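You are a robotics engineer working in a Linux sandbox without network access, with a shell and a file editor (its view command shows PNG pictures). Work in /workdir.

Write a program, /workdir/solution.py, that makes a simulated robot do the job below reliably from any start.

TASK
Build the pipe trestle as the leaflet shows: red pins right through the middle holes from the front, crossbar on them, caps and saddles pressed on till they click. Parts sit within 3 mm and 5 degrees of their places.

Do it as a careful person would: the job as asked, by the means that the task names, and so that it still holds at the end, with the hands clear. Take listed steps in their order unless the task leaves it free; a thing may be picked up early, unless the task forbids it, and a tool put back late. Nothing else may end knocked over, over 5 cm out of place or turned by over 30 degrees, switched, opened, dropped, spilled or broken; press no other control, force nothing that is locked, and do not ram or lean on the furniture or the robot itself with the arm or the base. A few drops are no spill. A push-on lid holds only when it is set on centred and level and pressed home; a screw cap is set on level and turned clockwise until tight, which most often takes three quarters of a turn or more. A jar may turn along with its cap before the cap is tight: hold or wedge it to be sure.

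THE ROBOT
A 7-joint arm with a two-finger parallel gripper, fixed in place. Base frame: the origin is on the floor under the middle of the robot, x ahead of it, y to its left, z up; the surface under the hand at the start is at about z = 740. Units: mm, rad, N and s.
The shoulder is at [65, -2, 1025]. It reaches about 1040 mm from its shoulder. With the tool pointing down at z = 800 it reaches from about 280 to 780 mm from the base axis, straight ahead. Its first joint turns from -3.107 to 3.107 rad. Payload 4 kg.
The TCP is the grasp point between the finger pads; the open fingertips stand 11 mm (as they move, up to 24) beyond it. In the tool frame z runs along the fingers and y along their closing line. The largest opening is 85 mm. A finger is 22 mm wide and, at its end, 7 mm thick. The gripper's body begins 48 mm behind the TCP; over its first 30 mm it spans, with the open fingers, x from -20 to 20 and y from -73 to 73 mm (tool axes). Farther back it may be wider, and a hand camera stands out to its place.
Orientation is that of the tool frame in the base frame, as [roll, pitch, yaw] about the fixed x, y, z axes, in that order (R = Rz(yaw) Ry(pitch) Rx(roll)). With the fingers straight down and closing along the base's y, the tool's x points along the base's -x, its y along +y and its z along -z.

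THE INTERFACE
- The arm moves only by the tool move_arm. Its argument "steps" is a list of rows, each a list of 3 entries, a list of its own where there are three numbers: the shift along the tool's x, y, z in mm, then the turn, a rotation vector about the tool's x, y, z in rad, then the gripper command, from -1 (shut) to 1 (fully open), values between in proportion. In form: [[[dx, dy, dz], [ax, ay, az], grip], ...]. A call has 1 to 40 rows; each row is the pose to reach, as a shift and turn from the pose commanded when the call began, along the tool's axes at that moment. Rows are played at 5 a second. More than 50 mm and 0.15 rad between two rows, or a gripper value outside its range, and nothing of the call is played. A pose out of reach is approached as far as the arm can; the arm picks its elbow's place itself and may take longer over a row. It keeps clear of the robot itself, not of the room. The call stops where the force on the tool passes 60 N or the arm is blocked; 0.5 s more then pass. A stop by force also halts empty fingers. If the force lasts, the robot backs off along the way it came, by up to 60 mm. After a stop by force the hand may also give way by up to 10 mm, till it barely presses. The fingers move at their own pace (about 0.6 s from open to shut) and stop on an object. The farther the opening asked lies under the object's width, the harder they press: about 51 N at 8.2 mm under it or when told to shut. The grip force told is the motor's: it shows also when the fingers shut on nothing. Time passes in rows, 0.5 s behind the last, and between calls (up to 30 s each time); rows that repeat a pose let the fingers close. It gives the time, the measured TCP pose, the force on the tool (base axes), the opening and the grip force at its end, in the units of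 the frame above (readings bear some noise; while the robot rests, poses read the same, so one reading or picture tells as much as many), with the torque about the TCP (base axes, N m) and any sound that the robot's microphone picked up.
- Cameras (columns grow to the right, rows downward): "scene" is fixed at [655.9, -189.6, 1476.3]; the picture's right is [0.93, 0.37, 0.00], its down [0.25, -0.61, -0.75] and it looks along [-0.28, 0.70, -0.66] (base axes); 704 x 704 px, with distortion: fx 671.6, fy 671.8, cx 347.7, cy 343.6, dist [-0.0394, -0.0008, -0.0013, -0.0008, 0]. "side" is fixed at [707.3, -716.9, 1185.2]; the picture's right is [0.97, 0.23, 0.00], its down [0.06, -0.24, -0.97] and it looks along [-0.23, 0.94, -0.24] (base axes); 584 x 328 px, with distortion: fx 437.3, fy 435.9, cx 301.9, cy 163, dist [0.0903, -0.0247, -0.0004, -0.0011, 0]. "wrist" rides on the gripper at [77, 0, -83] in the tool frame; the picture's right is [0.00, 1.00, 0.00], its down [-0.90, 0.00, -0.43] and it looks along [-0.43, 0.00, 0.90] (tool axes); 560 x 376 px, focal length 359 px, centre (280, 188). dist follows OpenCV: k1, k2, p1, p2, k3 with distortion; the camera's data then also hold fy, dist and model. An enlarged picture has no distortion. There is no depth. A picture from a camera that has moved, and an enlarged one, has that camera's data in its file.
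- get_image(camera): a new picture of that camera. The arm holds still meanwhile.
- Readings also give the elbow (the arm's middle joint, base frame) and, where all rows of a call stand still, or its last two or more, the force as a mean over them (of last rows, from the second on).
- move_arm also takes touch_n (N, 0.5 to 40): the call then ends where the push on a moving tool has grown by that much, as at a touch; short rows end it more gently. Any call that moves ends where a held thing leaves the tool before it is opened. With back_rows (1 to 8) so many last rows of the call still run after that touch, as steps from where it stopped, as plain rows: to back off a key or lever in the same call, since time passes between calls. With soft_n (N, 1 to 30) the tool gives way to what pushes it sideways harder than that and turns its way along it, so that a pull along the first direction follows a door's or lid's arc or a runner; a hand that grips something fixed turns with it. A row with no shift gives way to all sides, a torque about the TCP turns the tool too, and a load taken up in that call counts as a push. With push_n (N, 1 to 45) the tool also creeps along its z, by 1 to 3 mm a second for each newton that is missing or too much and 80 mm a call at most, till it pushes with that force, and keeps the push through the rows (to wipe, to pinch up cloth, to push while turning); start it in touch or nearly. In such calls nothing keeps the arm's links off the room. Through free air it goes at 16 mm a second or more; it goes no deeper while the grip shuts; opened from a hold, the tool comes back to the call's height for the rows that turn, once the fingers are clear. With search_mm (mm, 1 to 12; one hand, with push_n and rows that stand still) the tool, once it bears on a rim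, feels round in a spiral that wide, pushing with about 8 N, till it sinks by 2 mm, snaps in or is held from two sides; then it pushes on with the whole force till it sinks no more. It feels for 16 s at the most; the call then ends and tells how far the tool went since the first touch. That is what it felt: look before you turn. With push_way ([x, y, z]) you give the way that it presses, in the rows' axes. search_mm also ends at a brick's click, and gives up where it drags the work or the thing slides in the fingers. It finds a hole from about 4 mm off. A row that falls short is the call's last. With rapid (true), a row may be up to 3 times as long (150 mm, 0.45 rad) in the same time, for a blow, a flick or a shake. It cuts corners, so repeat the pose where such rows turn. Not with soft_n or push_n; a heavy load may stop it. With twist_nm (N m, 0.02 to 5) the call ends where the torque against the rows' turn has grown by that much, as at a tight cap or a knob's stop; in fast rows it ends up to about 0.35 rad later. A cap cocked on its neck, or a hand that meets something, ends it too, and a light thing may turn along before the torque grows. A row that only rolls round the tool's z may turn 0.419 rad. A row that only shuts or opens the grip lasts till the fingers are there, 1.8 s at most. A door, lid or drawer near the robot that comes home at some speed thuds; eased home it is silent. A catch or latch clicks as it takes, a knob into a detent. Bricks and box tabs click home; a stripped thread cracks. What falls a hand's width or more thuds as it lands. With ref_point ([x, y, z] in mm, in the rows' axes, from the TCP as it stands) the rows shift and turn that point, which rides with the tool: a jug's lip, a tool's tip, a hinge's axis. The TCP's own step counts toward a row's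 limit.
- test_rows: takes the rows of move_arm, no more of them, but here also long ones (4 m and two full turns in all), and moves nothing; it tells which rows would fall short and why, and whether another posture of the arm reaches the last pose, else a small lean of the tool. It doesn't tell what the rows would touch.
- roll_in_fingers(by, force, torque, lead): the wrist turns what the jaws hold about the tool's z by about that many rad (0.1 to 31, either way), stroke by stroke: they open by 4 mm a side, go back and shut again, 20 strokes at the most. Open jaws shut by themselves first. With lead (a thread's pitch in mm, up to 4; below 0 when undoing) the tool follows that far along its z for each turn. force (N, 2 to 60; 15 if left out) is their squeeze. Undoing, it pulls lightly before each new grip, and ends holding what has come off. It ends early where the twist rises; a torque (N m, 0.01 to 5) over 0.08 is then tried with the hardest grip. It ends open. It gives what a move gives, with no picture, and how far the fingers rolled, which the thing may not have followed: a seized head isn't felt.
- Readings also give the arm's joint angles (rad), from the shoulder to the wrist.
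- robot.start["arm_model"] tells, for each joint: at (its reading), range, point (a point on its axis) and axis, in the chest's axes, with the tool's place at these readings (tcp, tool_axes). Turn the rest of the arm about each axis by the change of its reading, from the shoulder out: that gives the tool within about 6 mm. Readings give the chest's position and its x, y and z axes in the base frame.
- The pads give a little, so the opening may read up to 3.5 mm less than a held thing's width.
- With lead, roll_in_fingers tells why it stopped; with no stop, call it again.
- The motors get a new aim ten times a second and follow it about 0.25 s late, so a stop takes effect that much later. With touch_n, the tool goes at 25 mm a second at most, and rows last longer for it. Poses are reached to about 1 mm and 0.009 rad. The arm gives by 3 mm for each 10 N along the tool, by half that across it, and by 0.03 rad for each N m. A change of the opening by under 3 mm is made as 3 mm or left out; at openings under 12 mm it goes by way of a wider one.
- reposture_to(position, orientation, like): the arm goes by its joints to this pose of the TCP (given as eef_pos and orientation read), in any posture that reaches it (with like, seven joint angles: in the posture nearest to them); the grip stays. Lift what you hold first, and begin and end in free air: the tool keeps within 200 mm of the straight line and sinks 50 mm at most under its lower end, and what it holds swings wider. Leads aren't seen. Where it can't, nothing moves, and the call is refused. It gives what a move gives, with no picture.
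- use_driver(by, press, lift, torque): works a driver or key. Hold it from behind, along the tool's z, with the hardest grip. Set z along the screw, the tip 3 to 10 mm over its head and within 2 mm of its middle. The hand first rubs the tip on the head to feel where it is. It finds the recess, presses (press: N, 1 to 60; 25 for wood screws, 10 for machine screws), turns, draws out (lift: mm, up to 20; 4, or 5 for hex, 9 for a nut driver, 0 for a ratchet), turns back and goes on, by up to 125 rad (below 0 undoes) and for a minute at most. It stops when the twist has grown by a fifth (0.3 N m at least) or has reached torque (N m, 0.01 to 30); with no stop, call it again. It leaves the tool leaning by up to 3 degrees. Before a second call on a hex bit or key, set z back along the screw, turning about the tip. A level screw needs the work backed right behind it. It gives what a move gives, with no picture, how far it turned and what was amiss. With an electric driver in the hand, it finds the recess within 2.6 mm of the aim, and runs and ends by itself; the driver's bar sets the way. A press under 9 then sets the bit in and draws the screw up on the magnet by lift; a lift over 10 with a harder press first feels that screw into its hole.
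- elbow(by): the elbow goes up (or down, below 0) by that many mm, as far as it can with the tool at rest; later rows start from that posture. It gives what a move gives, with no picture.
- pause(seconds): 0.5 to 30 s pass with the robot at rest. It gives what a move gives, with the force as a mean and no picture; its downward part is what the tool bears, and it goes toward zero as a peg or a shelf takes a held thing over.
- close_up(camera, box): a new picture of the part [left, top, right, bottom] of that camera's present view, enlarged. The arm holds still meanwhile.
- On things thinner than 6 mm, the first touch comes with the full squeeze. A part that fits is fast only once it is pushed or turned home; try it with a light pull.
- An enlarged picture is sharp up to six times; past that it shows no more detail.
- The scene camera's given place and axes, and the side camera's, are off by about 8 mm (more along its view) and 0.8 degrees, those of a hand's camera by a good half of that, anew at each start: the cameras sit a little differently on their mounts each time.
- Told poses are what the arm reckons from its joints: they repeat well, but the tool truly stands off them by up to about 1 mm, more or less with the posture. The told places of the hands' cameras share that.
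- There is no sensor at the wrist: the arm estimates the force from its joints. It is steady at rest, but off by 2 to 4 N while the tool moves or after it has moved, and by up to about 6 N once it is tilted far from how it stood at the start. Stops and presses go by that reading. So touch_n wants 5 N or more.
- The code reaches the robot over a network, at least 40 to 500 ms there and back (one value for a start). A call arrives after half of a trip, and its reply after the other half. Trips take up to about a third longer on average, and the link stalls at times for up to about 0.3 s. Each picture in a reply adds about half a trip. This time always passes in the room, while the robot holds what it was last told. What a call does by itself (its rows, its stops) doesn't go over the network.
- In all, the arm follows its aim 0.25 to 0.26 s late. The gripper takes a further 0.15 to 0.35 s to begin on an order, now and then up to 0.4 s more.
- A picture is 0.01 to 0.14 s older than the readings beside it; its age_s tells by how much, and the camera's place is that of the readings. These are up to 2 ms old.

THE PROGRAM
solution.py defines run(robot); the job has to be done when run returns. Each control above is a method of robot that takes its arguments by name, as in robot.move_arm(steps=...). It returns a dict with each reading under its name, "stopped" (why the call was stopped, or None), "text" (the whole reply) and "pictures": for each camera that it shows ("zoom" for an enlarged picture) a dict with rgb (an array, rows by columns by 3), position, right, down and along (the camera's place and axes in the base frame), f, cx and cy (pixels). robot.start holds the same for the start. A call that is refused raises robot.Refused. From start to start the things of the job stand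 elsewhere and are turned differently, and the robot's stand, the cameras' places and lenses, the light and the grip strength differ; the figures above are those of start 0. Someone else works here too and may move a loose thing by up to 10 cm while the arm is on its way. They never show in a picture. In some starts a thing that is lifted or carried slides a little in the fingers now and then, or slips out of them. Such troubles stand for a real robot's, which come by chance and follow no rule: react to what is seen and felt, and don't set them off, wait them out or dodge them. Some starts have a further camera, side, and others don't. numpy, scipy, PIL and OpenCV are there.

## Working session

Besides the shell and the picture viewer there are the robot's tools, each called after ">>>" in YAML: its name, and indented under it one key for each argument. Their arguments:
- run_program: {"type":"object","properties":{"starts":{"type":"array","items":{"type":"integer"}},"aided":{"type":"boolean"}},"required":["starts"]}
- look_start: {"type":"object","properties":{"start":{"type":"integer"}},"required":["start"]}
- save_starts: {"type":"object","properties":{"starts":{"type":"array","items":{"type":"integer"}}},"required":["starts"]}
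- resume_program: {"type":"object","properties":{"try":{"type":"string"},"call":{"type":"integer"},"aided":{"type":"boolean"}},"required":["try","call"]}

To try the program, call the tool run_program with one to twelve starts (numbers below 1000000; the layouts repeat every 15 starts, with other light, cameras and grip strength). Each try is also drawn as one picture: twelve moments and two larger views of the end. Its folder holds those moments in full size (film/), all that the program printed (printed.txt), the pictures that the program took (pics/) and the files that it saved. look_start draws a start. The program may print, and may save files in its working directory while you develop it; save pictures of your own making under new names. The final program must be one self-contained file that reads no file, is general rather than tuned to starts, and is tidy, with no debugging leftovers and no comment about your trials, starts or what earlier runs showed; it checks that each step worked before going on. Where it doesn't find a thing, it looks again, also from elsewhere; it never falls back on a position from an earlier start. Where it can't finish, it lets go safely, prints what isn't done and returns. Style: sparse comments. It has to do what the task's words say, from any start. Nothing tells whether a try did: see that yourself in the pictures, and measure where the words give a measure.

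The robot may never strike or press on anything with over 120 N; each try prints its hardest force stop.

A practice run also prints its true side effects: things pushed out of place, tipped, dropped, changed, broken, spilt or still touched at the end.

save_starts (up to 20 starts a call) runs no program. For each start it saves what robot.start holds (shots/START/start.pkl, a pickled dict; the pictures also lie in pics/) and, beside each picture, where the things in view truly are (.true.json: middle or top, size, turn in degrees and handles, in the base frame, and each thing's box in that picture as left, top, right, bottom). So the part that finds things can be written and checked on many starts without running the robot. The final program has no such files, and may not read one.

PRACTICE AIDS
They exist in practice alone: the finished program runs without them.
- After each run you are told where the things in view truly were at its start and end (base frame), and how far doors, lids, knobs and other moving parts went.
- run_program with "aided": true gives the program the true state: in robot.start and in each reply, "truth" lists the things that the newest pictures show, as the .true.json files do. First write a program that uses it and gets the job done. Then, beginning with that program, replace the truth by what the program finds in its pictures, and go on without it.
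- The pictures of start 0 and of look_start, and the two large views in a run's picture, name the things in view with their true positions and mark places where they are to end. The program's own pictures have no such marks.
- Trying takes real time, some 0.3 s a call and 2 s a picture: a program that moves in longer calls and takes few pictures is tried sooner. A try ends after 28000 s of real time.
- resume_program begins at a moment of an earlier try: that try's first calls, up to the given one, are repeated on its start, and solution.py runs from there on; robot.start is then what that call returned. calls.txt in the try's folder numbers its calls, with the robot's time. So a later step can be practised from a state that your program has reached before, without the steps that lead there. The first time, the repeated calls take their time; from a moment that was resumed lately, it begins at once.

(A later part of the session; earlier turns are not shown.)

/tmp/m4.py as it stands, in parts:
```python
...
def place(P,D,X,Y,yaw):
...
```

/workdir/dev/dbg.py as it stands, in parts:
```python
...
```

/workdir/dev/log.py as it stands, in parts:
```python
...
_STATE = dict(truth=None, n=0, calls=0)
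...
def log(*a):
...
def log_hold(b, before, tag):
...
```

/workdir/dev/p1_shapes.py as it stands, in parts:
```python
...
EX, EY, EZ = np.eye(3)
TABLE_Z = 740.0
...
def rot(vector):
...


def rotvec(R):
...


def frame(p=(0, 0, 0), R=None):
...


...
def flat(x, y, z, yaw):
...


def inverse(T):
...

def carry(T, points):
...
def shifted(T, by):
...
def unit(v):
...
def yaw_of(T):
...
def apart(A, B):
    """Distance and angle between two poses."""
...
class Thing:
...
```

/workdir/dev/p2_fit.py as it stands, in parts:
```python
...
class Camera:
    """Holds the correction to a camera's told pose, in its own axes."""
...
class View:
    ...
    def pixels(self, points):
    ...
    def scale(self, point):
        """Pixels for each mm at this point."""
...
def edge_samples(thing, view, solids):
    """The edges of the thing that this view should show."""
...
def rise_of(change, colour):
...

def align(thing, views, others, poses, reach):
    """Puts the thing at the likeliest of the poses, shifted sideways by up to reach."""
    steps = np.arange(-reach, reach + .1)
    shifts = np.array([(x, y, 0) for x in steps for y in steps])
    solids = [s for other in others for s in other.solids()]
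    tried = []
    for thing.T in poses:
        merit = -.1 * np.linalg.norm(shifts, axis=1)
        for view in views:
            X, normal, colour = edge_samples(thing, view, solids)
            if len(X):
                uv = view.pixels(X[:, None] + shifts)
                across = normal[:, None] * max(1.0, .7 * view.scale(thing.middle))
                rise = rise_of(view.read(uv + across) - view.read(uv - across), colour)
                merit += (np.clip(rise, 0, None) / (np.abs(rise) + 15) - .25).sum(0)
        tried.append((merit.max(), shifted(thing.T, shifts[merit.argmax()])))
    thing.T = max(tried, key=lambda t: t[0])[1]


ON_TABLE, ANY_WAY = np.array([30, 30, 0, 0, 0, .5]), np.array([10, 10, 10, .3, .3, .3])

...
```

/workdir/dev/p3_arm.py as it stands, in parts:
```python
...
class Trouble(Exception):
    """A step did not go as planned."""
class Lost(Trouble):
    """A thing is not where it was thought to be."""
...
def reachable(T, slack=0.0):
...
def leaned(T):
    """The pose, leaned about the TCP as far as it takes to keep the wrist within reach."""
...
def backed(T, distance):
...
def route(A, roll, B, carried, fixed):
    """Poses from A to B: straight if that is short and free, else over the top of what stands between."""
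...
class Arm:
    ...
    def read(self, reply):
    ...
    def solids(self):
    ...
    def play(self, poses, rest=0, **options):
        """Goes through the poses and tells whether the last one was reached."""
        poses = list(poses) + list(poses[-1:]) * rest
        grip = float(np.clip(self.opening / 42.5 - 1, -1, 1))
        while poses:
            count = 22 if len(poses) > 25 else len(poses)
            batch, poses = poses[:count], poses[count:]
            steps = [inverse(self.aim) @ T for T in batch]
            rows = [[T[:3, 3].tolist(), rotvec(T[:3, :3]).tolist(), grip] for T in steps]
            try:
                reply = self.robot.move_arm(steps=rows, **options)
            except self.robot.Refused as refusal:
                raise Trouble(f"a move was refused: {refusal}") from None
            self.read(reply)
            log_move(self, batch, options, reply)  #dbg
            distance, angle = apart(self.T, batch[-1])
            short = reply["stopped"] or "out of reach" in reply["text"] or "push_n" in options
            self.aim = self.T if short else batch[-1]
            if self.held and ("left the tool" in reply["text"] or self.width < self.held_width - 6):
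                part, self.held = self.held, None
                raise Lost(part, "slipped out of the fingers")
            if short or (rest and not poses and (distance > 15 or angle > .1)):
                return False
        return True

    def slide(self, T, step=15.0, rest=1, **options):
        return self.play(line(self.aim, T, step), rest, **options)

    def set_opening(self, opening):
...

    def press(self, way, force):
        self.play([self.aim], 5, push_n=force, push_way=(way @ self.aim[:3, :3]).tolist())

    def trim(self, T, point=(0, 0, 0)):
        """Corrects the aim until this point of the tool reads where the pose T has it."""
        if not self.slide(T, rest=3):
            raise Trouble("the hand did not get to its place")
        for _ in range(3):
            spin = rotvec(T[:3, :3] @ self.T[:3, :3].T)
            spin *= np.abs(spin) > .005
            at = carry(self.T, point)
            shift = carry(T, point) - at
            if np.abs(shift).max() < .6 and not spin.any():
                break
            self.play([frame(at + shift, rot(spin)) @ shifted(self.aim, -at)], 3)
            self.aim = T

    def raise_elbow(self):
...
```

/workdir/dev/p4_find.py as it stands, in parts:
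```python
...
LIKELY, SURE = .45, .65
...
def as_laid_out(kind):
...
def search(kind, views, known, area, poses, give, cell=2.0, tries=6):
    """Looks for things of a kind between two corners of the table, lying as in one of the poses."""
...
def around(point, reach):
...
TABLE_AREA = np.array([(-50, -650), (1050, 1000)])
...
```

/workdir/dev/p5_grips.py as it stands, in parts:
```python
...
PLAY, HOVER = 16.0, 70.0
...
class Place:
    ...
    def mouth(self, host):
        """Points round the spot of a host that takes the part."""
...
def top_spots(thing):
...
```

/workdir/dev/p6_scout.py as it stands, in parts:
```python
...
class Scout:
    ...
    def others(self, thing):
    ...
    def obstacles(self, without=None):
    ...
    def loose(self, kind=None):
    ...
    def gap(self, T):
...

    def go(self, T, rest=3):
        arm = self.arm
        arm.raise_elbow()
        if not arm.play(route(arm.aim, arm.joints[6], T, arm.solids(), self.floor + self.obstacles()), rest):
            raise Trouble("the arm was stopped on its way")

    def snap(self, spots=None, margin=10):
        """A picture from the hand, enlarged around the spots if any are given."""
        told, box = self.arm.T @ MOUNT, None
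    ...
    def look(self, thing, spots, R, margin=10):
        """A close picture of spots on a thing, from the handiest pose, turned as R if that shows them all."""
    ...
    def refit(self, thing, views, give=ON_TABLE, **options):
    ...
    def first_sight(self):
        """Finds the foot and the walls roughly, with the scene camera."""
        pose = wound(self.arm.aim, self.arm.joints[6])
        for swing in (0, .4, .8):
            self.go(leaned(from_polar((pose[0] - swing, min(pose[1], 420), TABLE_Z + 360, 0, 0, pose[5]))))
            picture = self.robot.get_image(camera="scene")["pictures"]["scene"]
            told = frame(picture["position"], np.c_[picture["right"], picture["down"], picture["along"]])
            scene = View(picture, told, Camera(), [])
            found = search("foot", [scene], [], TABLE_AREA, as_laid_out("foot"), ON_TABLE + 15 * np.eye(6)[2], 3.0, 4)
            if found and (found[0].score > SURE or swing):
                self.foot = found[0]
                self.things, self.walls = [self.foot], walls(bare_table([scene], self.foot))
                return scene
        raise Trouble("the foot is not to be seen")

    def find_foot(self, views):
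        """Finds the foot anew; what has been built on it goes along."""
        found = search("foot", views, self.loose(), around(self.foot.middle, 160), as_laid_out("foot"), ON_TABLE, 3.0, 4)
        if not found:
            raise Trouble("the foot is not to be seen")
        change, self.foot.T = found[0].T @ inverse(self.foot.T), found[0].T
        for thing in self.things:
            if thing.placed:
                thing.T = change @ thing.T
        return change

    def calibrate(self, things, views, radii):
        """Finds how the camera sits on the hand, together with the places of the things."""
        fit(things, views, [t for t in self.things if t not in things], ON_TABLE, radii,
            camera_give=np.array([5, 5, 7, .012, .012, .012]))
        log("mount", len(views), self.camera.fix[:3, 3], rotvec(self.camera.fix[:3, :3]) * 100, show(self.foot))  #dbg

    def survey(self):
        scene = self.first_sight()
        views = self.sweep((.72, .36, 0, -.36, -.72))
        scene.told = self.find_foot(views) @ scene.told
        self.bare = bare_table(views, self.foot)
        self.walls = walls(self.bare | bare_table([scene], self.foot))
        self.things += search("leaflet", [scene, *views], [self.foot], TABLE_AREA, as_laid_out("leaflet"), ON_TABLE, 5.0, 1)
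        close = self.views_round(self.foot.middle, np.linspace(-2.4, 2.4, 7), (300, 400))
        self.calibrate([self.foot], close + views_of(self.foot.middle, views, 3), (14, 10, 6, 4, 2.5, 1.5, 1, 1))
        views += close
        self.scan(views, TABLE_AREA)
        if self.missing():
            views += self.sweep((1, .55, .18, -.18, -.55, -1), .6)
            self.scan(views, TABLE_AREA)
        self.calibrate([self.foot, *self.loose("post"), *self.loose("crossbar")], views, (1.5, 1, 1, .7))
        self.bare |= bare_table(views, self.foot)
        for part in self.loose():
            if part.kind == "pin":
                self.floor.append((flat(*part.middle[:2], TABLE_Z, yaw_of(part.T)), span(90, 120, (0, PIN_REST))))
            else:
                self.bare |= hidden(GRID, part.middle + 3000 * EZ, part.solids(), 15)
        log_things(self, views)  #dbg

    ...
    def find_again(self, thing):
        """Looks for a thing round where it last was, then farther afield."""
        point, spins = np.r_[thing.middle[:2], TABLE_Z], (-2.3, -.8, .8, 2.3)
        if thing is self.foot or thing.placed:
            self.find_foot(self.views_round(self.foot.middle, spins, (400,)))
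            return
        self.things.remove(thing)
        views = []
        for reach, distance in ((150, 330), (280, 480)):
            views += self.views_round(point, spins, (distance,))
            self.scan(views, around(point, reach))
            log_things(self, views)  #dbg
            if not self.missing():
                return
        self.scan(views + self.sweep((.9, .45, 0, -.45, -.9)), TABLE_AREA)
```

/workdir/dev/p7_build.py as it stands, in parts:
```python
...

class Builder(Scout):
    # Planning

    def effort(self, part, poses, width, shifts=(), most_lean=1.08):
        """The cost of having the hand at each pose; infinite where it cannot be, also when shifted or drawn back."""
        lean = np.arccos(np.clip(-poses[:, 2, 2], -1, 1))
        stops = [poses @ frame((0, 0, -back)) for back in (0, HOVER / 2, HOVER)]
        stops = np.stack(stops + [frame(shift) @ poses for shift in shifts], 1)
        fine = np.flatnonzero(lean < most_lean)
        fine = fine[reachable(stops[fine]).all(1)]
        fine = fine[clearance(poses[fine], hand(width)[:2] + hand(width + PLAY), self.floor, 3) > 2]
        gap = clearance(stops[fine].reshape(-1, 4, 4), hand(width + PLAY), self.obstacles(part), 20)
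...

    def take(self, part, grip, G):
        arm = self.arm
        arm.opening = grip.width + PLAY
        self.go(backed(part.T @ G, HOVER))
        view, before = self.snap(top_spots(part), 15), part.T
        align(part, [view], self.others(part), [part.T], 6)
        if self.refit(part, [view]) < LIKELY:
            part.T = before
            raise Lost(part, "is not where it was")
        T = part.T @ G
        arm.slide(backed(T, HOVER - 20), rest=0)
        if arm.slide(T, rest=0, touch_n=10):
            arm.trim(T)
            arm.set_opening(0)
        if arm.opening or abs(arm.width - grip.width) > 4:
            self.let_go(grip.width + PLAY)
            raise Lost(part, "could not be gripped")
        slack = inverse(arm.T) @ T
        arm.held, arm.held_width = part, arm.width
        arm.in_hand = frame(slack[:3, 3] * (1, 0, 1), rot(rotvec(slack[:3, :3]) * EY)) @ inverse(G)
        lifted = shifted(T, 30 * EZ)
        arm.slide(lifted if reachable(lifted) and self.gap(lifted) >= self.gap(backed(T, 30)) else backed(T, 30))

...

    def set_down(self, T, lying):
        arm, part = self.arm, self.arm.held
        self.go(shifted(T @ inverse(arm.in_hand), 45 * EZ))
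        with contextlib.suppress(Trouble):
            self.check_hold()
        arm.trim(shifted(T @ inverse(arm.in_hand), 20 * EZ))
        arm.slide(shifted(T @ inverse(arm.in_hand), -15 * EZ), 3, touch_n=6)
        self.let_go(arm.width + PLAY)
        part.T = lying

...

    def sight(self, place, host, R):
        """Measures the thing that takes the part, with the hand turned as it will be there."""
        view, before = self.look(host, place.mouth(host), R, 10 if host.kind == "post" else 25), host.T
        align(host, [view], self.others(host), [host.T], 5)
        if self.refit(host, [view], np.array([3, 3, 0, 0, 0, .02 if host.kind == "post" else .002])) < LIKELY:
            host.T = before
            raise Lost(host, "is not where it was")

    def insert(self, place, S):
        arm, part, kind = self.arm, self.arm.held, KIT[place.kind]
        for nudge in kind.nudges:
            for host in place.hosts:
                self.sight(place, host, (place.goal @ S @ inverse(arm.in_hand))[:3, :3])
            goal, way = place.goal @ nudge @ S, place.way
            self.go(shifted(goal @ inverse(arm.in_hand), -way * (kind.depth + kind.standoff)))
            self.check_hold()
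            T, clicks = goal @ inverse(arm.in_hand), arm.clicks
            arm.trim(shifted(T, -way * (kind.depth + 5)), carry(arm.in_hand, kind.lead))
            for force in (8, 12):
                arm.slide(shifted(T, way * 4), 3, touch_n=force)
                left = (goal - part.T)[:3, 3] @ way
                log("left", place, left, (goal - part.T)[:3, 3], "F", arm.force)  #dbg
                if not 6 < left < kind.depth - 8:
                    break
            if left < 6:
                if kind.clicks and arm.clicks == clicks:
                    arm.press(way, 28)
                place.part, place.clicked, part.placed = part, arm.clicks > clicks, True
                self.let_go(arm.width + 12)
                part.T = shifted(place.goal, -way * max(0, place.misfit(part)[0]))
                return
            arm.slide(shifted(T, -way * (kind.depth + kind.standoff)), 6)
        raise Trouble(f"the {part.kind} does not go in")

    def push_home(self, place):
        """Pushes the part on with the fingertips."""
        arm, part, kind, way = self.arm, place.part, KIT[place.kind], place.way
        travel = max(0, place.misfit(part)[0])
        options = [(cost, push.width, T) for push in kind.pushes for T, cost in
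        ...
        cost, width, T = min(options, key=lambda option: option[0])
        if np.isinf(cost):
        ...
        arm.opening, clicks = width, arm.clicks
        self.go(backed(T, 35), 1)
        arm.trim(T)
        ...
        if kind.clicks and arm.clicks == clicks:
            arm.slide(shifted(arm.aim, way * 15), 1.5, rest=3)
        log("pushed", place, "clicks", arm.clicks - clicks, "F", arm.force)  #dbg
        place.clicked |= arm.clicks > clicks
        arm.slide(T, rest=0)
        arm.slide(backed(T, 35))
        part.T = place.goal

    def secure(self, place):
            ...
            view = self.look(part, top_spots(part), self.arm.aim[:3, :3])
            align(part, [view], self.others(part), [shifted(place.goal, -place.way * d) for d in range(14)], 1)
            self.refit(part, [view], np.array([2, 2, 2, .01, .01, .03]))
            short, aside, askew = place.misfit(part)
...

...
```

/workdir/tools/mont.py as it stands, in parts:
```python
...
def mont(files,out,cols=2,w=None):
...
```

```bash
cd /workdir && sed -n 222,243p runs/011_start14/log.txt | cut -c1-420; python3 -c "
import sys;sys.path.insert(0,'tools');from mont import mont
mont(['runs/011_start14/fit%03d.jpg'%i for i in (13,14,25,28,30,31,32,33,34)],'tmp/m.png',3,560)"
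```

```text
[182]   mv t=382 4 [ 468.2 -103.3  953.1] err [ 0.1 -0.1 -0.6] [0. 3. 3.] F [2. 1. 0.] w 34.00 j3,7 0.01 0.20   
[183]   mv t=384 4 [ 469.  -102.8  953.8] err [-0.5  0.8 -0.9] [0. 3. 3.] F [ 1.  1. -0.] w 34.00 j3,7 0.01 0.20   
[184]   mv t=386 9 [ 469.9 -103.9  948.8] err [ 1.1 -0.5 15.9] [-1. -4.  3.] F [1. 1. 1.] w 34.00 j3,7 0.01 0.21 {'touch_n': 8} stopped in row 5: the force on the tool changed by as much as was asked; the commanded pose now lies on the row's line, as far along as the tool got stopped in row 5: the force on the tool changed by as much as was asked; the commanded pose now lies on the row's line, as far along as the too
[184] left left cap 11.89 [ -1.21   0.49 -11.89] F [1.1 0.8 1.4]
[185]   mv t=388 7 [ 468.2 -103.2  978.9] err [-0.6  0.2 -0. ] [ 2.  8. -6.] F [ 1.  2. -2.] w 34.00 j3,7 0.01 0.19   
[186]   mv t=389 5 [436.  -99.4 970.7] err [-0.5  0.7 -0.8] [ 2.  8. -6.] F [ 1. -0.  0.] w 34.00 j3,7 0.02 0.21   
[187] fit#32 post (475.9 -104.5 837.0) yaw 84.1 tilt 0.0 sc 0.74 ev 46 
[188]   mv t=392 5 [ 472.6 -103.5  978.3] err [-1.2  0.8 -0.6] [ 2.  8. -7.] F [0. 2. 0.] w 34.00 j3,7 0.02 0.18   
[189] fit#33 cap (474.6 -103.7 957.1) yaw 83.7 tilt 0.5 sc 0.60 ev 10 
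[189] hold sunk cap shift [-0.83 -0.01  4.72] turn [0. 0. 0.] sc 0.60
[189] fit#34 cap (470.9 -102.8 951.9) yaw 83.6 tilt 2.5 sc 0.90 ev 39 
[189] hold free cap shift [-5.38 -0.51  9.13] turn [-0.03 -1.98  0.09] sc 0.90
[190]   mv t=394 5 [ 475.9 -104.6  964. ] err [-0.6  0.5  0.1] [ 3.  5. -8.] F [0. 0. 1.] w 34.00 j3,7 0.01 0.20   
[191]   mv t=396 4 [ 476.2 -105.4  963. ] err [-1.   0.3 -0.8] [ 4.  6. -7.] F [1. 0. 1.] w 34.00 j3,7 0.01 0.22   
[192]   mv t=397 4 [ 476.5 -105.2  964. ] err [-0.2 -0.3 -0.8] [ 4. 12.  1.] F [1. 0. 1.] w 34.00 j3,7 0.01 0.22   
[193]   mv t=399 4 [ 477.  -104.6  963.9] err [0.6 0.5 0.1] [ 0. -0.  1.] F [1. 0. 1.] w 34.00 j3,7 0.01 0.22   
[194]   mv t=401 9 [ 477.5 -104.8  950. ] err [1.  0.3 7.1] [ -0. -11.   3.] F [-0.  0.  1.] w 34.00 j3,7 0.01 0.22 {'touch_n': 8} stopped in row 9: the force on the tool changed by as much as was asked; the commanded pose now lies on the row's line, as far along as the tool got stopped in row 9: the force on the tool changed by as much as was asked; the commanded pose now lies on the row's line, as far along as the 
[194] left left cap 3.09 [-1.43 -0.27 -3.09] F [-0.1  0.4  1.4]
[195]   mv t=403 6 [ 479.6 -105.3  950.1] err [ 2.1 -0.5  0.1] [ -2. -22.   1.] F [-6.  3. 28.] w 34.00 j3,7 0.01 0.23 {'push_n': 28}  
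[196]   mv t=406 3 [ 480.  -105.3  950.8] err [0.4 0.  0.7] [-1.  0. -0.] F [1. 1. 0.] w 46.40 j3,7 0.01 0.23   heard: thud
[197]   mv t=408 4 [ 467.5 -103.9  978.5] err [ -1.    0.4 -15.2] [ 4. 22.  1.] F [ 1.  1. -1.] w 46.40 j3,7 0.01 0.23   
[198]   mv t=410 4 [ 461.5 -102.7  962. ] err [ -0.9   0.6 -15.7] [ 4. 21. -1.] F [2. 1. 1.] w 46.40 j3,7 0.01 0.23   
```

View /workdir/tmp/m.png

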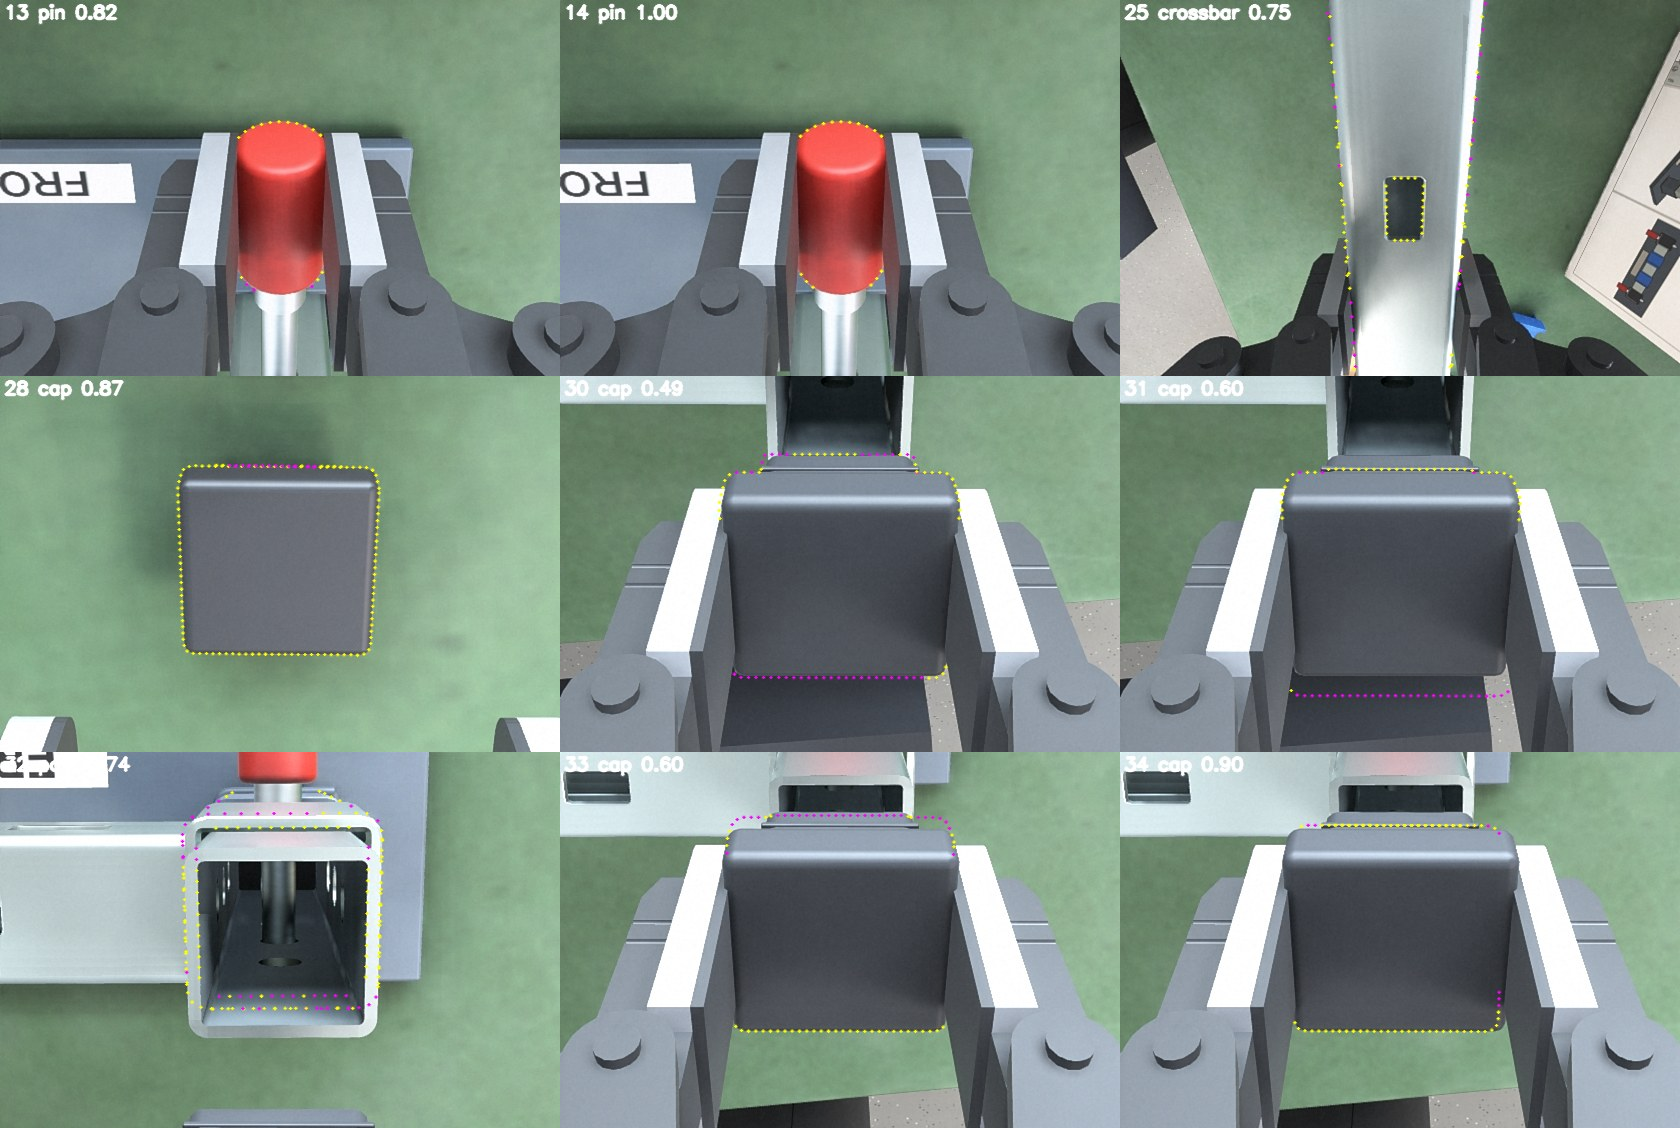

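```bash
cd /workdir && grep -A4 "pressed 30" runs/009_start7/log.txt | cut -c1-330 | head -24; grep -n -E "^(195|196|197|198)\b" runs/011_start14/calls.txt | cut -c1-400; sed -n 196,199p runs/011_start14/calls.txt | cut -c1-300
```

```text
[146] pressed 30 [-1.41  0.27  0.2 ] force [-5.4  1.5 30.9]
[147]   mv t=275 3 [509.6   4.6 941.9] err [ 0.5 -0.4  0.1] [-1.  2.  0.] F [-0.  2. -2.] w 46.40 j3,7 0.24 -0.31   
[148]   mv t=276 4 [508.1   5.7 965.1] err [ -1.    0.7 -16.7] [-2.  1.  0.] F [-0.  2. -0.] w 46.40 j3,7 0.24 -0.32   
[149]   mv t=278 4 [508.7   5.3 976.1] err [ 0.5  0.1 -0.1] [ 0.  1. -0.] F [ 0.  2. -1.] w 46.40 j3,7 0.24 -0.32   
[150] fit#32 cap (507.7 5.3 920.1) yaw -113.6 tilt 0.0 sc 1.00 sh 0.81 true [508.0, 5.0, 921.0] -113.0
--
[167] pressed 30 [-1.35  0.09 -0.2 ] force [-5.9 -0.8 30.6]
[168]   mv t=312 3 [589.5 188.7 940.7] err [ 0.5  0.2 -0.2] [-3.  1. -1.] F [-0.  2. -1.] w 46.40 j3,7 0.38 -0.57   
[169]   mv t=314 4 [588.7 188.4 961.5] err [ -0.3  -0.1 -19.4] [-3.  1. -1.] F [0. 1. 0.] w 46.40 j3,7 0.38 -0.58   
[170]   mv t=315 4 [587.5 189.4 975.6] err [ 0.1  0.5 -0.6] [-0. -0.  0.] F [ 0.  1. -1.] w 46.40 j3,7 0.38 -0.59   
[171] fit#37 cap (587.6 188.8 919.9) yaw -113.5 tilt 0.0 sc 1.00 sh 0.81 true [588.0, 189.0, 921.0] -113.0
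--
[190] pressed 30 [-1.93 -1.09 -3.5 ] force [-6.6 -1.1 29.5]
[191]   mv t=351 6 [562.1 131.9 898.3] err [-0.4 -0.3 -0.8] [0. 0. 0.] F [-11.  -3.  45.] w 36.90 j3,7 -0.37 0.67 {'push_n': 45}  heard: snap
[191] pressed 45 [-1.53 -0.79 -2.7 ] force [-11.   -3.1  45. ]
[192]   mv t=354 3 [561.6 131.8 898.4] err [-0.5 -0.1  0.1] [0. 0. 0.] F [-0.  1. -0.] w 48.80 j3,7 -0.37 0.67   
[193]   mv t=355 4 [561.2 131.2 911.2] err [ -0.9  -0.7 -27.1] [-4. 11. -0.] F [-1.  2. -1.] w 48.80 j3,7 -0.37 0.68   
--
[216] pressed 30 [-1.7  -0.36 -2.62] force [-6.4  0.7 30.5]
[217]   mv t=399 3 [534.2  65.8 897.3] err [ 0.6  0.2 -0.8] [-1.  0.  2.] F [-0.  2. -1.] w 48.80 j3,7 -0.32 0.82   
[218]   mv t=400 4 [532.6  65.5 921.3] err [ -1.   -0.1 -16.8] [-3.  7. -0.] F [-2.  2. -1.] w 48.80 j3,7 -0.33 0.83   
[219]   mv t=402 4 [530.5  66.2 942.5] err [-1.  -0.1  0.4] [-1.  3.  2.] F [-0.  2. -1.] w 48.80 j3,7 -0.33 0.84   
[220] fit#47 saddle (532.5 65.2 882.2) yaw 66.4 tilt 1.6 sc 0.98 sh 0.99 true [533.0, 65.0, 883.0] 66.0
195:195 403.2 s move_arm
196:196 406.0 s move_arm
197:197 407.5 s move_arm
198:198 410.2 s move_arm
196 406.0 s move_arm
197 407.5 s move_arm
198 410.2 s move_arm
199 412.8 s move_arm
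```

```bash
cd /workdir && python3 - <<'E'
def sub(f, old, new, n=1):
    s=open(f).read()
    assert s.count(old)>=1,(f,old)
    open(f,'w').write(s.replace(old,new))
def between(f,a,b,new):
    s=open(f).read(); i=s.index(a); j=s.index(b,i)
    open(f,'w').write(s[:i]+new+s[j:])
between('dev/p2_fit.py','def align(','ON_TABLE, ANY_WAY','''def align(group, view, everything, shifts):
    """The one of the shifts that best lays the edges of a group of things on those seen; small ones are likelier."""
    log_align(group, view, everything, shifts)  #dbg
    merit, count = np.zeros(len(shifts)), 1
    for thing in group:
        X, normal, colour = edge_samples(thing, view, [s for t in everything if t is not thing for s in t.solids()])
        if len(X):
            uv = view.pixels(X[:, None] + shifts)
            across = normal[:, None] * max(1.0, .7 * view.scale(thing.middle))
            rise = rise_of(view.read(uv + across) - view.read(uv - across), colour)
            merit += (np.clip(rise, 0, None) / (np.abs(rise) + 15)).sum(0)
            count += len(X)
    return shifts[(merit / count - .1 * np.tanh(np.linalg.norm(shifts, axis=1) / 6)).argmax()]


def level_shifts(reach):
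    steps = np.arange(-reach, reach + .1)
    return np.array([(x, y, 0) for x in steps for y in steps])


''')
between('dev/p3_arm.py','            distance, angle = apart(self.T, batch[-1])','    def slide(','''            distance, angle = apart(self.T, batch[-1])
            short = reply["stopped"] or "out of reach" in reply["text"]
            self.aim = self.T if short or (rest and not poses and (distance > 3 or angle > .025)) else batch[-1]
            if self.held and ("left the tool" in reply["text"] or self.width < self.held_width - 6):
                part, self.held = self.held, None
                raise Lost(part, "slipped out of the fingers")
            if short:
                return False
        return True

''')
between('dev/p3_arm.py','    def press(','        for _ in range(3):','''    def press(self, way, force):
        """Presses with this force; the commanded pose then lies beyond the tool by what the arm gives."""
        self.play([self.aim], 5, push_n=force, push_way=(way @ self.aim[:3, :3]).tolist())
        self.aim = shifted(self.T, way * force * .55)

    def reach(self, T, rest=3):
        for _ in range(3):
            self.slide(T, rest=rest)
            if np.allclose(self.aim, T):
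                return
        raise Trouble("the hand did not get to its place")

    def trim(self, T, point=(0, 0, 0)):
        """Corrects the aim until this point of the tool reads where the pose T has it."""
        self.reach(T)
''')
sub('dev/p6_scout.py','''        arm = self.arm
        arm.raise_elbow()
        if not arm.play(route(arm.aim, arm.joints[6], T, arm.solids(), self.floor + self.obstacles()), rest):
            raise Trouble("the arm was stopped on its way")
''','''        arm = self.arm
        arm.raise_elbow()
        if not arm.play(route(arm.aim, arm.joints[6], T, arm.solids(), self.floor + self.obstacles()), 3):
            raise Trouble("the arm was stopped on its way")
        if not np.allclose(arm.aim, T):
            arm.reach(T)
''')
sub('dev/p6_scout.py','def go(self, T, rest=3):','def go(self, T):')
sub('dev/p6_scout.py','''            found = search("foot", [scene], [], TABLE_AREA, as_laid_out("foot"), ON_TABLE + 15 * np.eye(6)[2], 3.0, 4)''','''            found = search("foot", [scene], [], TABLE_AREA, as_laid_out("foot"), LEVEL, 3.0, 4)''')
between('dev/p6_scout.py','        found = search("foot", views, self.loose()','    def calibrate','''        found = search("foot", views, self.loose(), around(self.foot.middle, 160), as_laid_out("foot"), LEVEL, 3.0, 4)
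        if not found:
            raise Trouble("the foot is not to be seen")
        before, T = self.foot.T, found[0].T
        self.foot.T = flat(*T[:2, 3], TABLE_Z, yaw_of(T))
        self.refit(self.foot, views, radii=(4, 2.5, 1.5, 1, .7))
        change = self.foot.T @ inverse(before)
        for thing in self.things:
            if thing.placed:
                thing.T = change @ thing.T
        return change

''')
sub('dev/p2_fit.py','ON_TABLE, ANY_WAY = np.array([30, 30, 0, 0, 0, .5]), np.array([10, 10, 10, .3, .3, .3])','ON_TABLE, LEVEL, ANY_WAY = np.array([(30, 30, 0, 0, 0, .5), (30, 30, 15, 0, 0, .5), (10, 10, 10, .3, .3, .3)])')
f='dev/p7_build.py'
sub(f,'''        if part.kind == "pin":
            seats += [15 * (G[1, 0] < 0) for _, G in grips]
''','')
between(f,'    def take(','    def set_down','''    def confirm(self, part, shifts):
        """Measures a loose part from where the hand is and tells how far off it was."""
        view, before = self.snap(top_spots(part), 15), part.T
        part.T = shifted(before, align([part], view, self.things, shifts))
        return apart(before, part.T)[0] if self.refit(part, [view]) > LIKELY else np.inf

    def take(self, part, grip, G):
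        arm = self.arm
        arm.opening = grip.width + PLAY
        self.go(backed(part.T @ G, HOVER))
        if self.confirm(part, level_shifts(6)) > 9:
            raise Lost(part, "is not where it was")
        T = part.T @ G
        arm.slide(backed(T, HOVER - 20), rest=0)
        if arm.slide(T, rest=0, touch_n=10):
            arm.trim(T)
            if self.confirm(part, np.outer(np.arange(-110, 110), unit(np.cross(T[:3, 1], EZ)))) < 3:
                arm.set_opening(0)
        if arm.opening or abs(arm.width - grip.width) > 4:
            self.let_go(grip.width + PLAY)
            raise Lost(part, "could not be gripped")
        slack = inverse(arm.T) @ T
        arm.held, arm.held_width = part, arm.width
        arm.in_hand = self.as_gripped = frame(slack[:3, 3] * (1, 0, 1), rot(rotvec(slack[:3, :3]) * EY)) @ inverse(G)
        lifted = shifted(T, 30 * EZ)
        arm.slide(lifted if reachable(lifted) and self.gap(lifted) >= self.gap(backed(T, 30)) else backed(T, 30))

    def let_go(self, opening):
        self.arm.held = None
        self.arm.set_opening(opening)
        self.arm.slide(leaned(backed(self.arm.T, 45)), rest=2)

    def check_hold(self):
        """Sees how the part sits in the fingers: it may have sunk, and a post may have swung."""
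        arm, part = self.arm, self.arm.held
        part.T = before = arm.T @ self.as_gripped
        across = arm.T[:3, 1]
        level = unit(np.cross(across, EZ))
        axes = np.c_[level, across, np.cross(level, across)]
        view = self.snap(carry(part.T, part.shape.corners), 10)
        part.T = shifted(before, align([part], view, self.things, np.outer(np.arange(0, 28), -axes[:, 2])))
        score, T = self.refit(part, [view], np.array([0, 1, 5, 0, 0, 0]), axes=axes), part.T
        log_hold(self, before, "sunk")  #dbg
        if part.kind == "post":
            if self.refit(part, [view], np.array([3, 1, 5, 0, .1, 0]), axes=axes, radii=(6, 4, 2, 1, .7, .5)) > score + .1:
                score, T = part.score, part.T
            log_hold(self, before, "free")  #dbg
        part.T = T if score > .3 else before
        arm.in_hand = inverse(arm.T) @ part.T

''')
sub(f,'''        with contextlib.suppress(Trouble):
            self.check_hold()
''','''        self.check_hold()
''')
between(f,'    def sight(','    def insert(','''    def sight(self, place, host, R):
        """Measures the thing that takes the part, with the hand turned as it will be there."""
        for again in (False, True):
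            view, before = self.look(host, place.mouth(host), R, 10 if host.kind == "post" else 25), host.T
            built = [self.foot] + [t for t in self.things if t.placed]
            host.T = shifted(before, align(built, view, self.things, level_shifts(6)))
            score = self.refit(host, [view], np.array([3, 3, 0, 0, 0, .02 if host.kind == "post" else .002]))
            if score > LIKELY and (again or apart(before, host.T)[0] < 3.5):
                return
            host.T = before
            if not again:
                self.find_again(self.foot)
        raise Trouble(f"the {host.kind} is not where it was")

''')
sub(f,'''        self.go(backed(T, 35), 1)''','''        self.go(backed(T, 35))''')
sub(f,'''            arm.slide(shifted(arm.aim, way * 15), 1.5, rest=3)''','''            arm.slide(shifted(arm.aim, way * 5), 1.5, rest=0)''')
sub(f,'''        arm.slide(T, rest=0)
        arm.slide(backed(T, 35))''','''        arm.slide(T, rest=2)
        arm.slide(backed(T, 35))''')
sub(f,'''            align(part, [view], self.others(part), [shifted(place.goal, -place.way * d) for d in range(14)], 1)
''','''            part.T = shifted(part.T, align([part], view, self.things, np.outer(np.arange(-6, 12), -place.way)))
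''')
sub(f,'''class Builder(Scout):
''','''class Builder(Scout):
    as_gripped = None

''')
sub('dev/p6_scout.py','''        if thing is self.foot or thing.placed:''','''        if thing is self.foot:''')
E
cat >> dev/log.py <<'E'
def _pack(v):
    return dict(jpg=cv2.imencode(".png", np.uint8(np.clip(v.rgb, 0, 255)))[1], f=v.f, centre=v.centre, told=v.told, hand=v.hand, fix=v.camera.fix)
def log_align(group, view, everything, shifts):
    pickle.dump(dict(view=_pack(view), things=[(t.kind, t.T, t.placed, t in group) for t in everything], shifts=shifts, truth=_STATE["truth"]), open("al%03d.pkl" % (_STATE["n"] + 1), "wb"))
E
cat >> dev/dbg.py <<'E'
def unpack(d,cam=None):
    if cam is None: cam=Camera(); cam.fix=d['fix']
    return View(dict(rgb=cv2.imdecode(d['jpg'],1),f=d['f'],cx=d['centre'][0]+.5,cy=d['centre'][1]+.5),d['told'],cam,d['hand'])
def mk(rows):
    out=[]
    for r in rows:
        t=Thing(r[0],r[1]); t.placed=r[2]; out.append(t)
    return out
E
cat > tools/sum.sh <<'E'
#!/bin/bash
# sum.sh RUN : one line per event of note
for d in /workdir/runs/$1_start*; do echo "== $(basename $d) $(tail -n 1 $d/log.txt)"; python3 - $d/log.txt <<'P'
import re,sys
out=[]
for l in open(sys.argv[1]):
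    m=re.search(r'misfit (.*) short (\S+) aside (\S+) askew (\S+) score (\S+) clicked (\w)',l)
    if m: out.append('%s(%.1f %.1f %.1fd %s%s)'%(m[1].replace('left ','L').replace('right ','R'),float(m[2]),float(m[3]),float(m[4]),m[5],' c' if m[6]=='T' else '')); continue
    m=re.search(r'^(\[\d+\]) !! trouble (.*)',l)
    if m: out.append('\n  !!%s %s\n '%(m[1],m[2])); continue
    m=re.search(r'^(\[\d+\]) left (\D*) (\S+) ',l)
    if m and float(m[3])>6: out.append('STOP%s%s'%(m[1],m[3])); continue
    m=re.search(r'hold sunk (\w+) shift \[(.*?)\].* sc (\S+)',l)
    if m and (abs(float(m[2].split()[2]))>1.5 or float(m[3])<.5): out.append('sunk%s/%s'%(m[2].split()[2],m[3])); continue
    m=re.search(r'pushed .* clicks (\d)',l)
    if m: out.append('push'+m[1]); continue
    m=re.search(r'plan .* cost (\S+) rests (\d+) direct False',l)
    if m: out.append('REGRASP'+m[1])
print('  '+' '.join(out))
P
done
E
chmod +x tools/sum.sh; python3 tools/build.py dev
```

```text
dev 1547 lines
```

>>> run_program:
  starts: [4,14,2]

```text
start 4: the program ran to its end; ended at 539 s after 278 calls; force stops 0; side effects: none; picture: runs/012_start4/film.png
truly, at the start (base frame, mm): trestle foot middle [451.0, 326.0, 767.0], turned 136.0 degrees; sleeved crossbar middle [227.0, 370.0, 758.0], turned 127.0 degrees; trestle post middle [217.0, 266.0, 825.0], turned -104.0 degrees; locking pin middle [545.0, 99.0, 755.0], turned -72.0 degrees; trestle post middle [283.0, 506.0, 825.0], turned 162.0 degrees; locking pin middle [564.0, 42.0, 755.0], turned -72.0 degrees; post cap middle [648.0, 170.0, 750.0], turned 177.0 degrees; pipe saddle middle [687.0, 231.0, 755.0], turned 55.0 degrees; post cap middle [743.0, 181.0, 750.0], turned -73.0 degrees; pipe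 saddle middle [782.0, 281.0, 755.0], turned -10.0 degrees
truly, at the end (base frame, mm): trestle foot middle [451.0, 326.0, 767.0], turned 136.0 degrees; sleeved crossbar middle [451.0, 326.0, 869.0], turned -44.0 degrees; trestle post middle [523.0, 257.0, 837.0], turned -134.0 degrees; locking pin middle [532.0, 266.0, 846.0], turned 136.0 degrees; trestle post middle [379.0, 395.0, 837.0], turned 136.0 degrees; locking pin middle [387.0, 404.0, 846.0], turned 136.0 degrees; post cap middle [523.0, 257.0, 921.0], turned 136.0 degrees; pipe saddle middle [477.0, 301.0, 883.0], turned -43.0 degrees; post cap middle [379.0, 395.0, 921.0], turned -44.0 degrees; pipe saddle middle [425.0, 351.0, 883.0], turned 136.0 degrees; leaflet middle [623.0, 521.0, 873.0], turned -47.0 degrees; pin rest middle [551.0, 69.0, 748.0], turned -72.0 degrees
truly, parts that move: brown sample box lid flap turns from 90 (shut) to 0 (open) degrees: 0 at the start, 0 to 0 on the way, 0 at the end; brown sample box lid turns from 90 (shut) to 0 (open) degrees: 0 at the start, 0 to 0 on the way, 0 at the end
solution.py:1256: RuntimeWarning: invalid value encountered in arccos
  log("plan", place, "cost", (take + onward)[k], "rests", len(rests), "direct", onward[k] == seats[:, k].min(), "w", grips[k][0].width, grips[k][0].point, "lean", np.degrees(np.arccos(-(part.T @ grips[k][1])[2, 2])), np.degrees(np.arccos(-grips[k][1][2, 2])))  #dbg
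The trestle is built.

start 14: the program ran to its end; ended at 630 s after 309 calls; force stops 0; side effects: none; picture: runs/012_start14/film.png
truly, at the start (base frame, mm): trestle foot middle [482.0, -4.0, 767.0], turned 84.0 degrees; sleeved crossbar middle [352.0, 208.0, 758.0], turned -104.0 degrees; trestle post middle [584.0, -154.0, 825.0], turned 88.0 degrees; locking pin middle [363.0, -282.0, 755.0], turned -84.0 degrees; trestle post middle [602.0, -40.0, 825.0], turned -133.0 degrees; locking pin middle [369.0, -342.0, 755.0], turned -84.0 degrees; post cap middle [518.0, -252.0, 750.0], turned -102.0 degrees; pipe saddle middle [589.0, -264.0, 755.0], turned -116.0 degrees; post cap middle [500.0, -368.0, 750.0], turned -92.0 degrees; pipe saddle middle [676.0, -367.0, 755.0], turned -157.0 degrees; leaflet middle [793.0, -28.0, 873.0], turned -107.0 degrees
truly, at the end (base frame, mm): trestle foot middle [453.0, -5.0, 767.0], turned 73.0 degrees; sleeved crossbar middle [453.0, -4.0, 869.0], turned -107.0 degrees; trestle post middle [424.0, -100.0, 837.0], turned 73.0 degrees; locking pin middle [436.0, -104.0, 846.0], turned -108.0 degrees; trestle post middle [481.0, 91.0, 837.0], turned -107.0 degrees; locking pin middle [493.0, 88.0, 846.0], turned 73.0 degrees; post cap middle [424.0, -100.0, 921.0], turned -107.0 degrees; pipe saddle middle [442.0, -38.0, 883.0], turned 73.0 degrees; post cap middle [481.0, 91.0, 921.0], turned -107.0 degrees; pipe saddle middle [463.0, 31.0, 883.0], turned -106.0 degrees; leaflet middle [793.0, -28.0, 873.0], turned -107.0 degrees
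truly, parts that move: brown sample box lid flap turns from 90 (shut) to 0 (open) degrees: 0 at the start, 0 to 0 on the way, 0 at the end; brown sample box left lid wing turns from 90 (shut) to 0 (open) degrees: 0 at the start, 0 to 0 on the way, 0 at the end; brown sample box lid turns from 90 (shut) to 0 (open) degrees: 0 at the start, 0 to 0 on the way, 0 at the end; brown sample box right lid wing turns from 90 (shut) to 0 (open) degrees: 0 at the start, 0 to 0 on the way, 0 at the end
solution.py:1256: RuntimeWarning: invalid value encountered in arccos
  log("plan", place, "cost", (take + onward)[k], "rests", len(rests), "direct", onward[k] == seats[:, k].min(), "w", grips[k][0].width, grips[k][0].point, "lean", np.degrees(np.arccos(-(part.T @ grips[k][1])[2, 2])), np.degrees(np.arccos(-grips[k][1][2, 2])))  #dbg
left pin: the pin does not sit right
The trestle is built.

start 2: the program ran to its end; ended at 563 s after 298 calls; force stops 0; side effects: none; picture: runs/012_start2/film.png
truly, at the start (base frame, mm): trestle foot middle [509.0, 475.0, 767.0], turned 133.0 degrees; sleeved crossbar middle [214.0, 430.0, 758.0], turned -53.0 degrees; trestle post middle [345.0, 511.0, 825.0], turned -67.0 degrees; locking pin middle [565.0, 180.0, 755.0], turned 161.0 degrees; trestle post middle [388.0, 241.0, 825.0], turned 133.0 degrees; locking pin middle [624.0, 152.0, 755.0], turned -47.0 degrees; post cap middle [692.0, 208.0, 750.0], turned -52.0 degrees; pipe saddle middle [712.0, 345.0, 755.0], turned -33.0 degrees; post cap middle [711.0, 123.0, 750.0], turned -10.0 degrees; pipe saddle middle [784.0, 283.0, 755.0], turned -64.0 degrees; pin rest middle [601.0, 172.0, 748.0], turned -47.0 degrees
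truly, at the end (base frame, mm): trestle foot middle [508.0, 474.0, 767.0], turned 133.0 degrees; sleeved crossbar middle [508.0, 474.0, 869.0], turned -47.0 degrees; trestle post middle [439.0, 547.0, 837.0], turned -47.0 degrees; locking pin middle [584.0, 410.0, 846.0], turned 133.0 degrees; trestle post middle [576.0, 401.0, 837.0], turned 133.0 degrees; locking pin middle [448.0, 555.0, 846.0], turned 132.0 degrees; post cap middle [576.0, 401.0, 921.0], turned -47.0 degrees; pipe saddle middle [532.0, 448.0, 883.0], turned 133.0 degrees; post cap middle [439.0, 547.0, 921.0], turned 43.0 degrees; pipe saddle middle [483.0, 500.0, 883.0], turned -47.0 degrees; pin rest middle [589.0, 178.0, 748.0], turned -44.0 degrees
truly, parts that move: brown sample box lid flap turns from 90 (shut) to 0 (open) degrees: 0 at the start, 0 to 0 on the way, 0 at the end; brown sample box lid turns from 90 (shut) to 0 (open) degrees: 0 at the start, 0 to 0 on the way, 0 at the end; brown sample box left lid wing turns from 90 (shut) to 0 (open) degrees: 0 at the start, 0 to 0 on the way, 0 at the end; brown sample box right lid wing turns from 90 (shut) to 0 (open) degrees: 0 at the start, 0 to 0 on the way, 0 at the end
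right pin: the pin is not where it was
The trestle is built.
```

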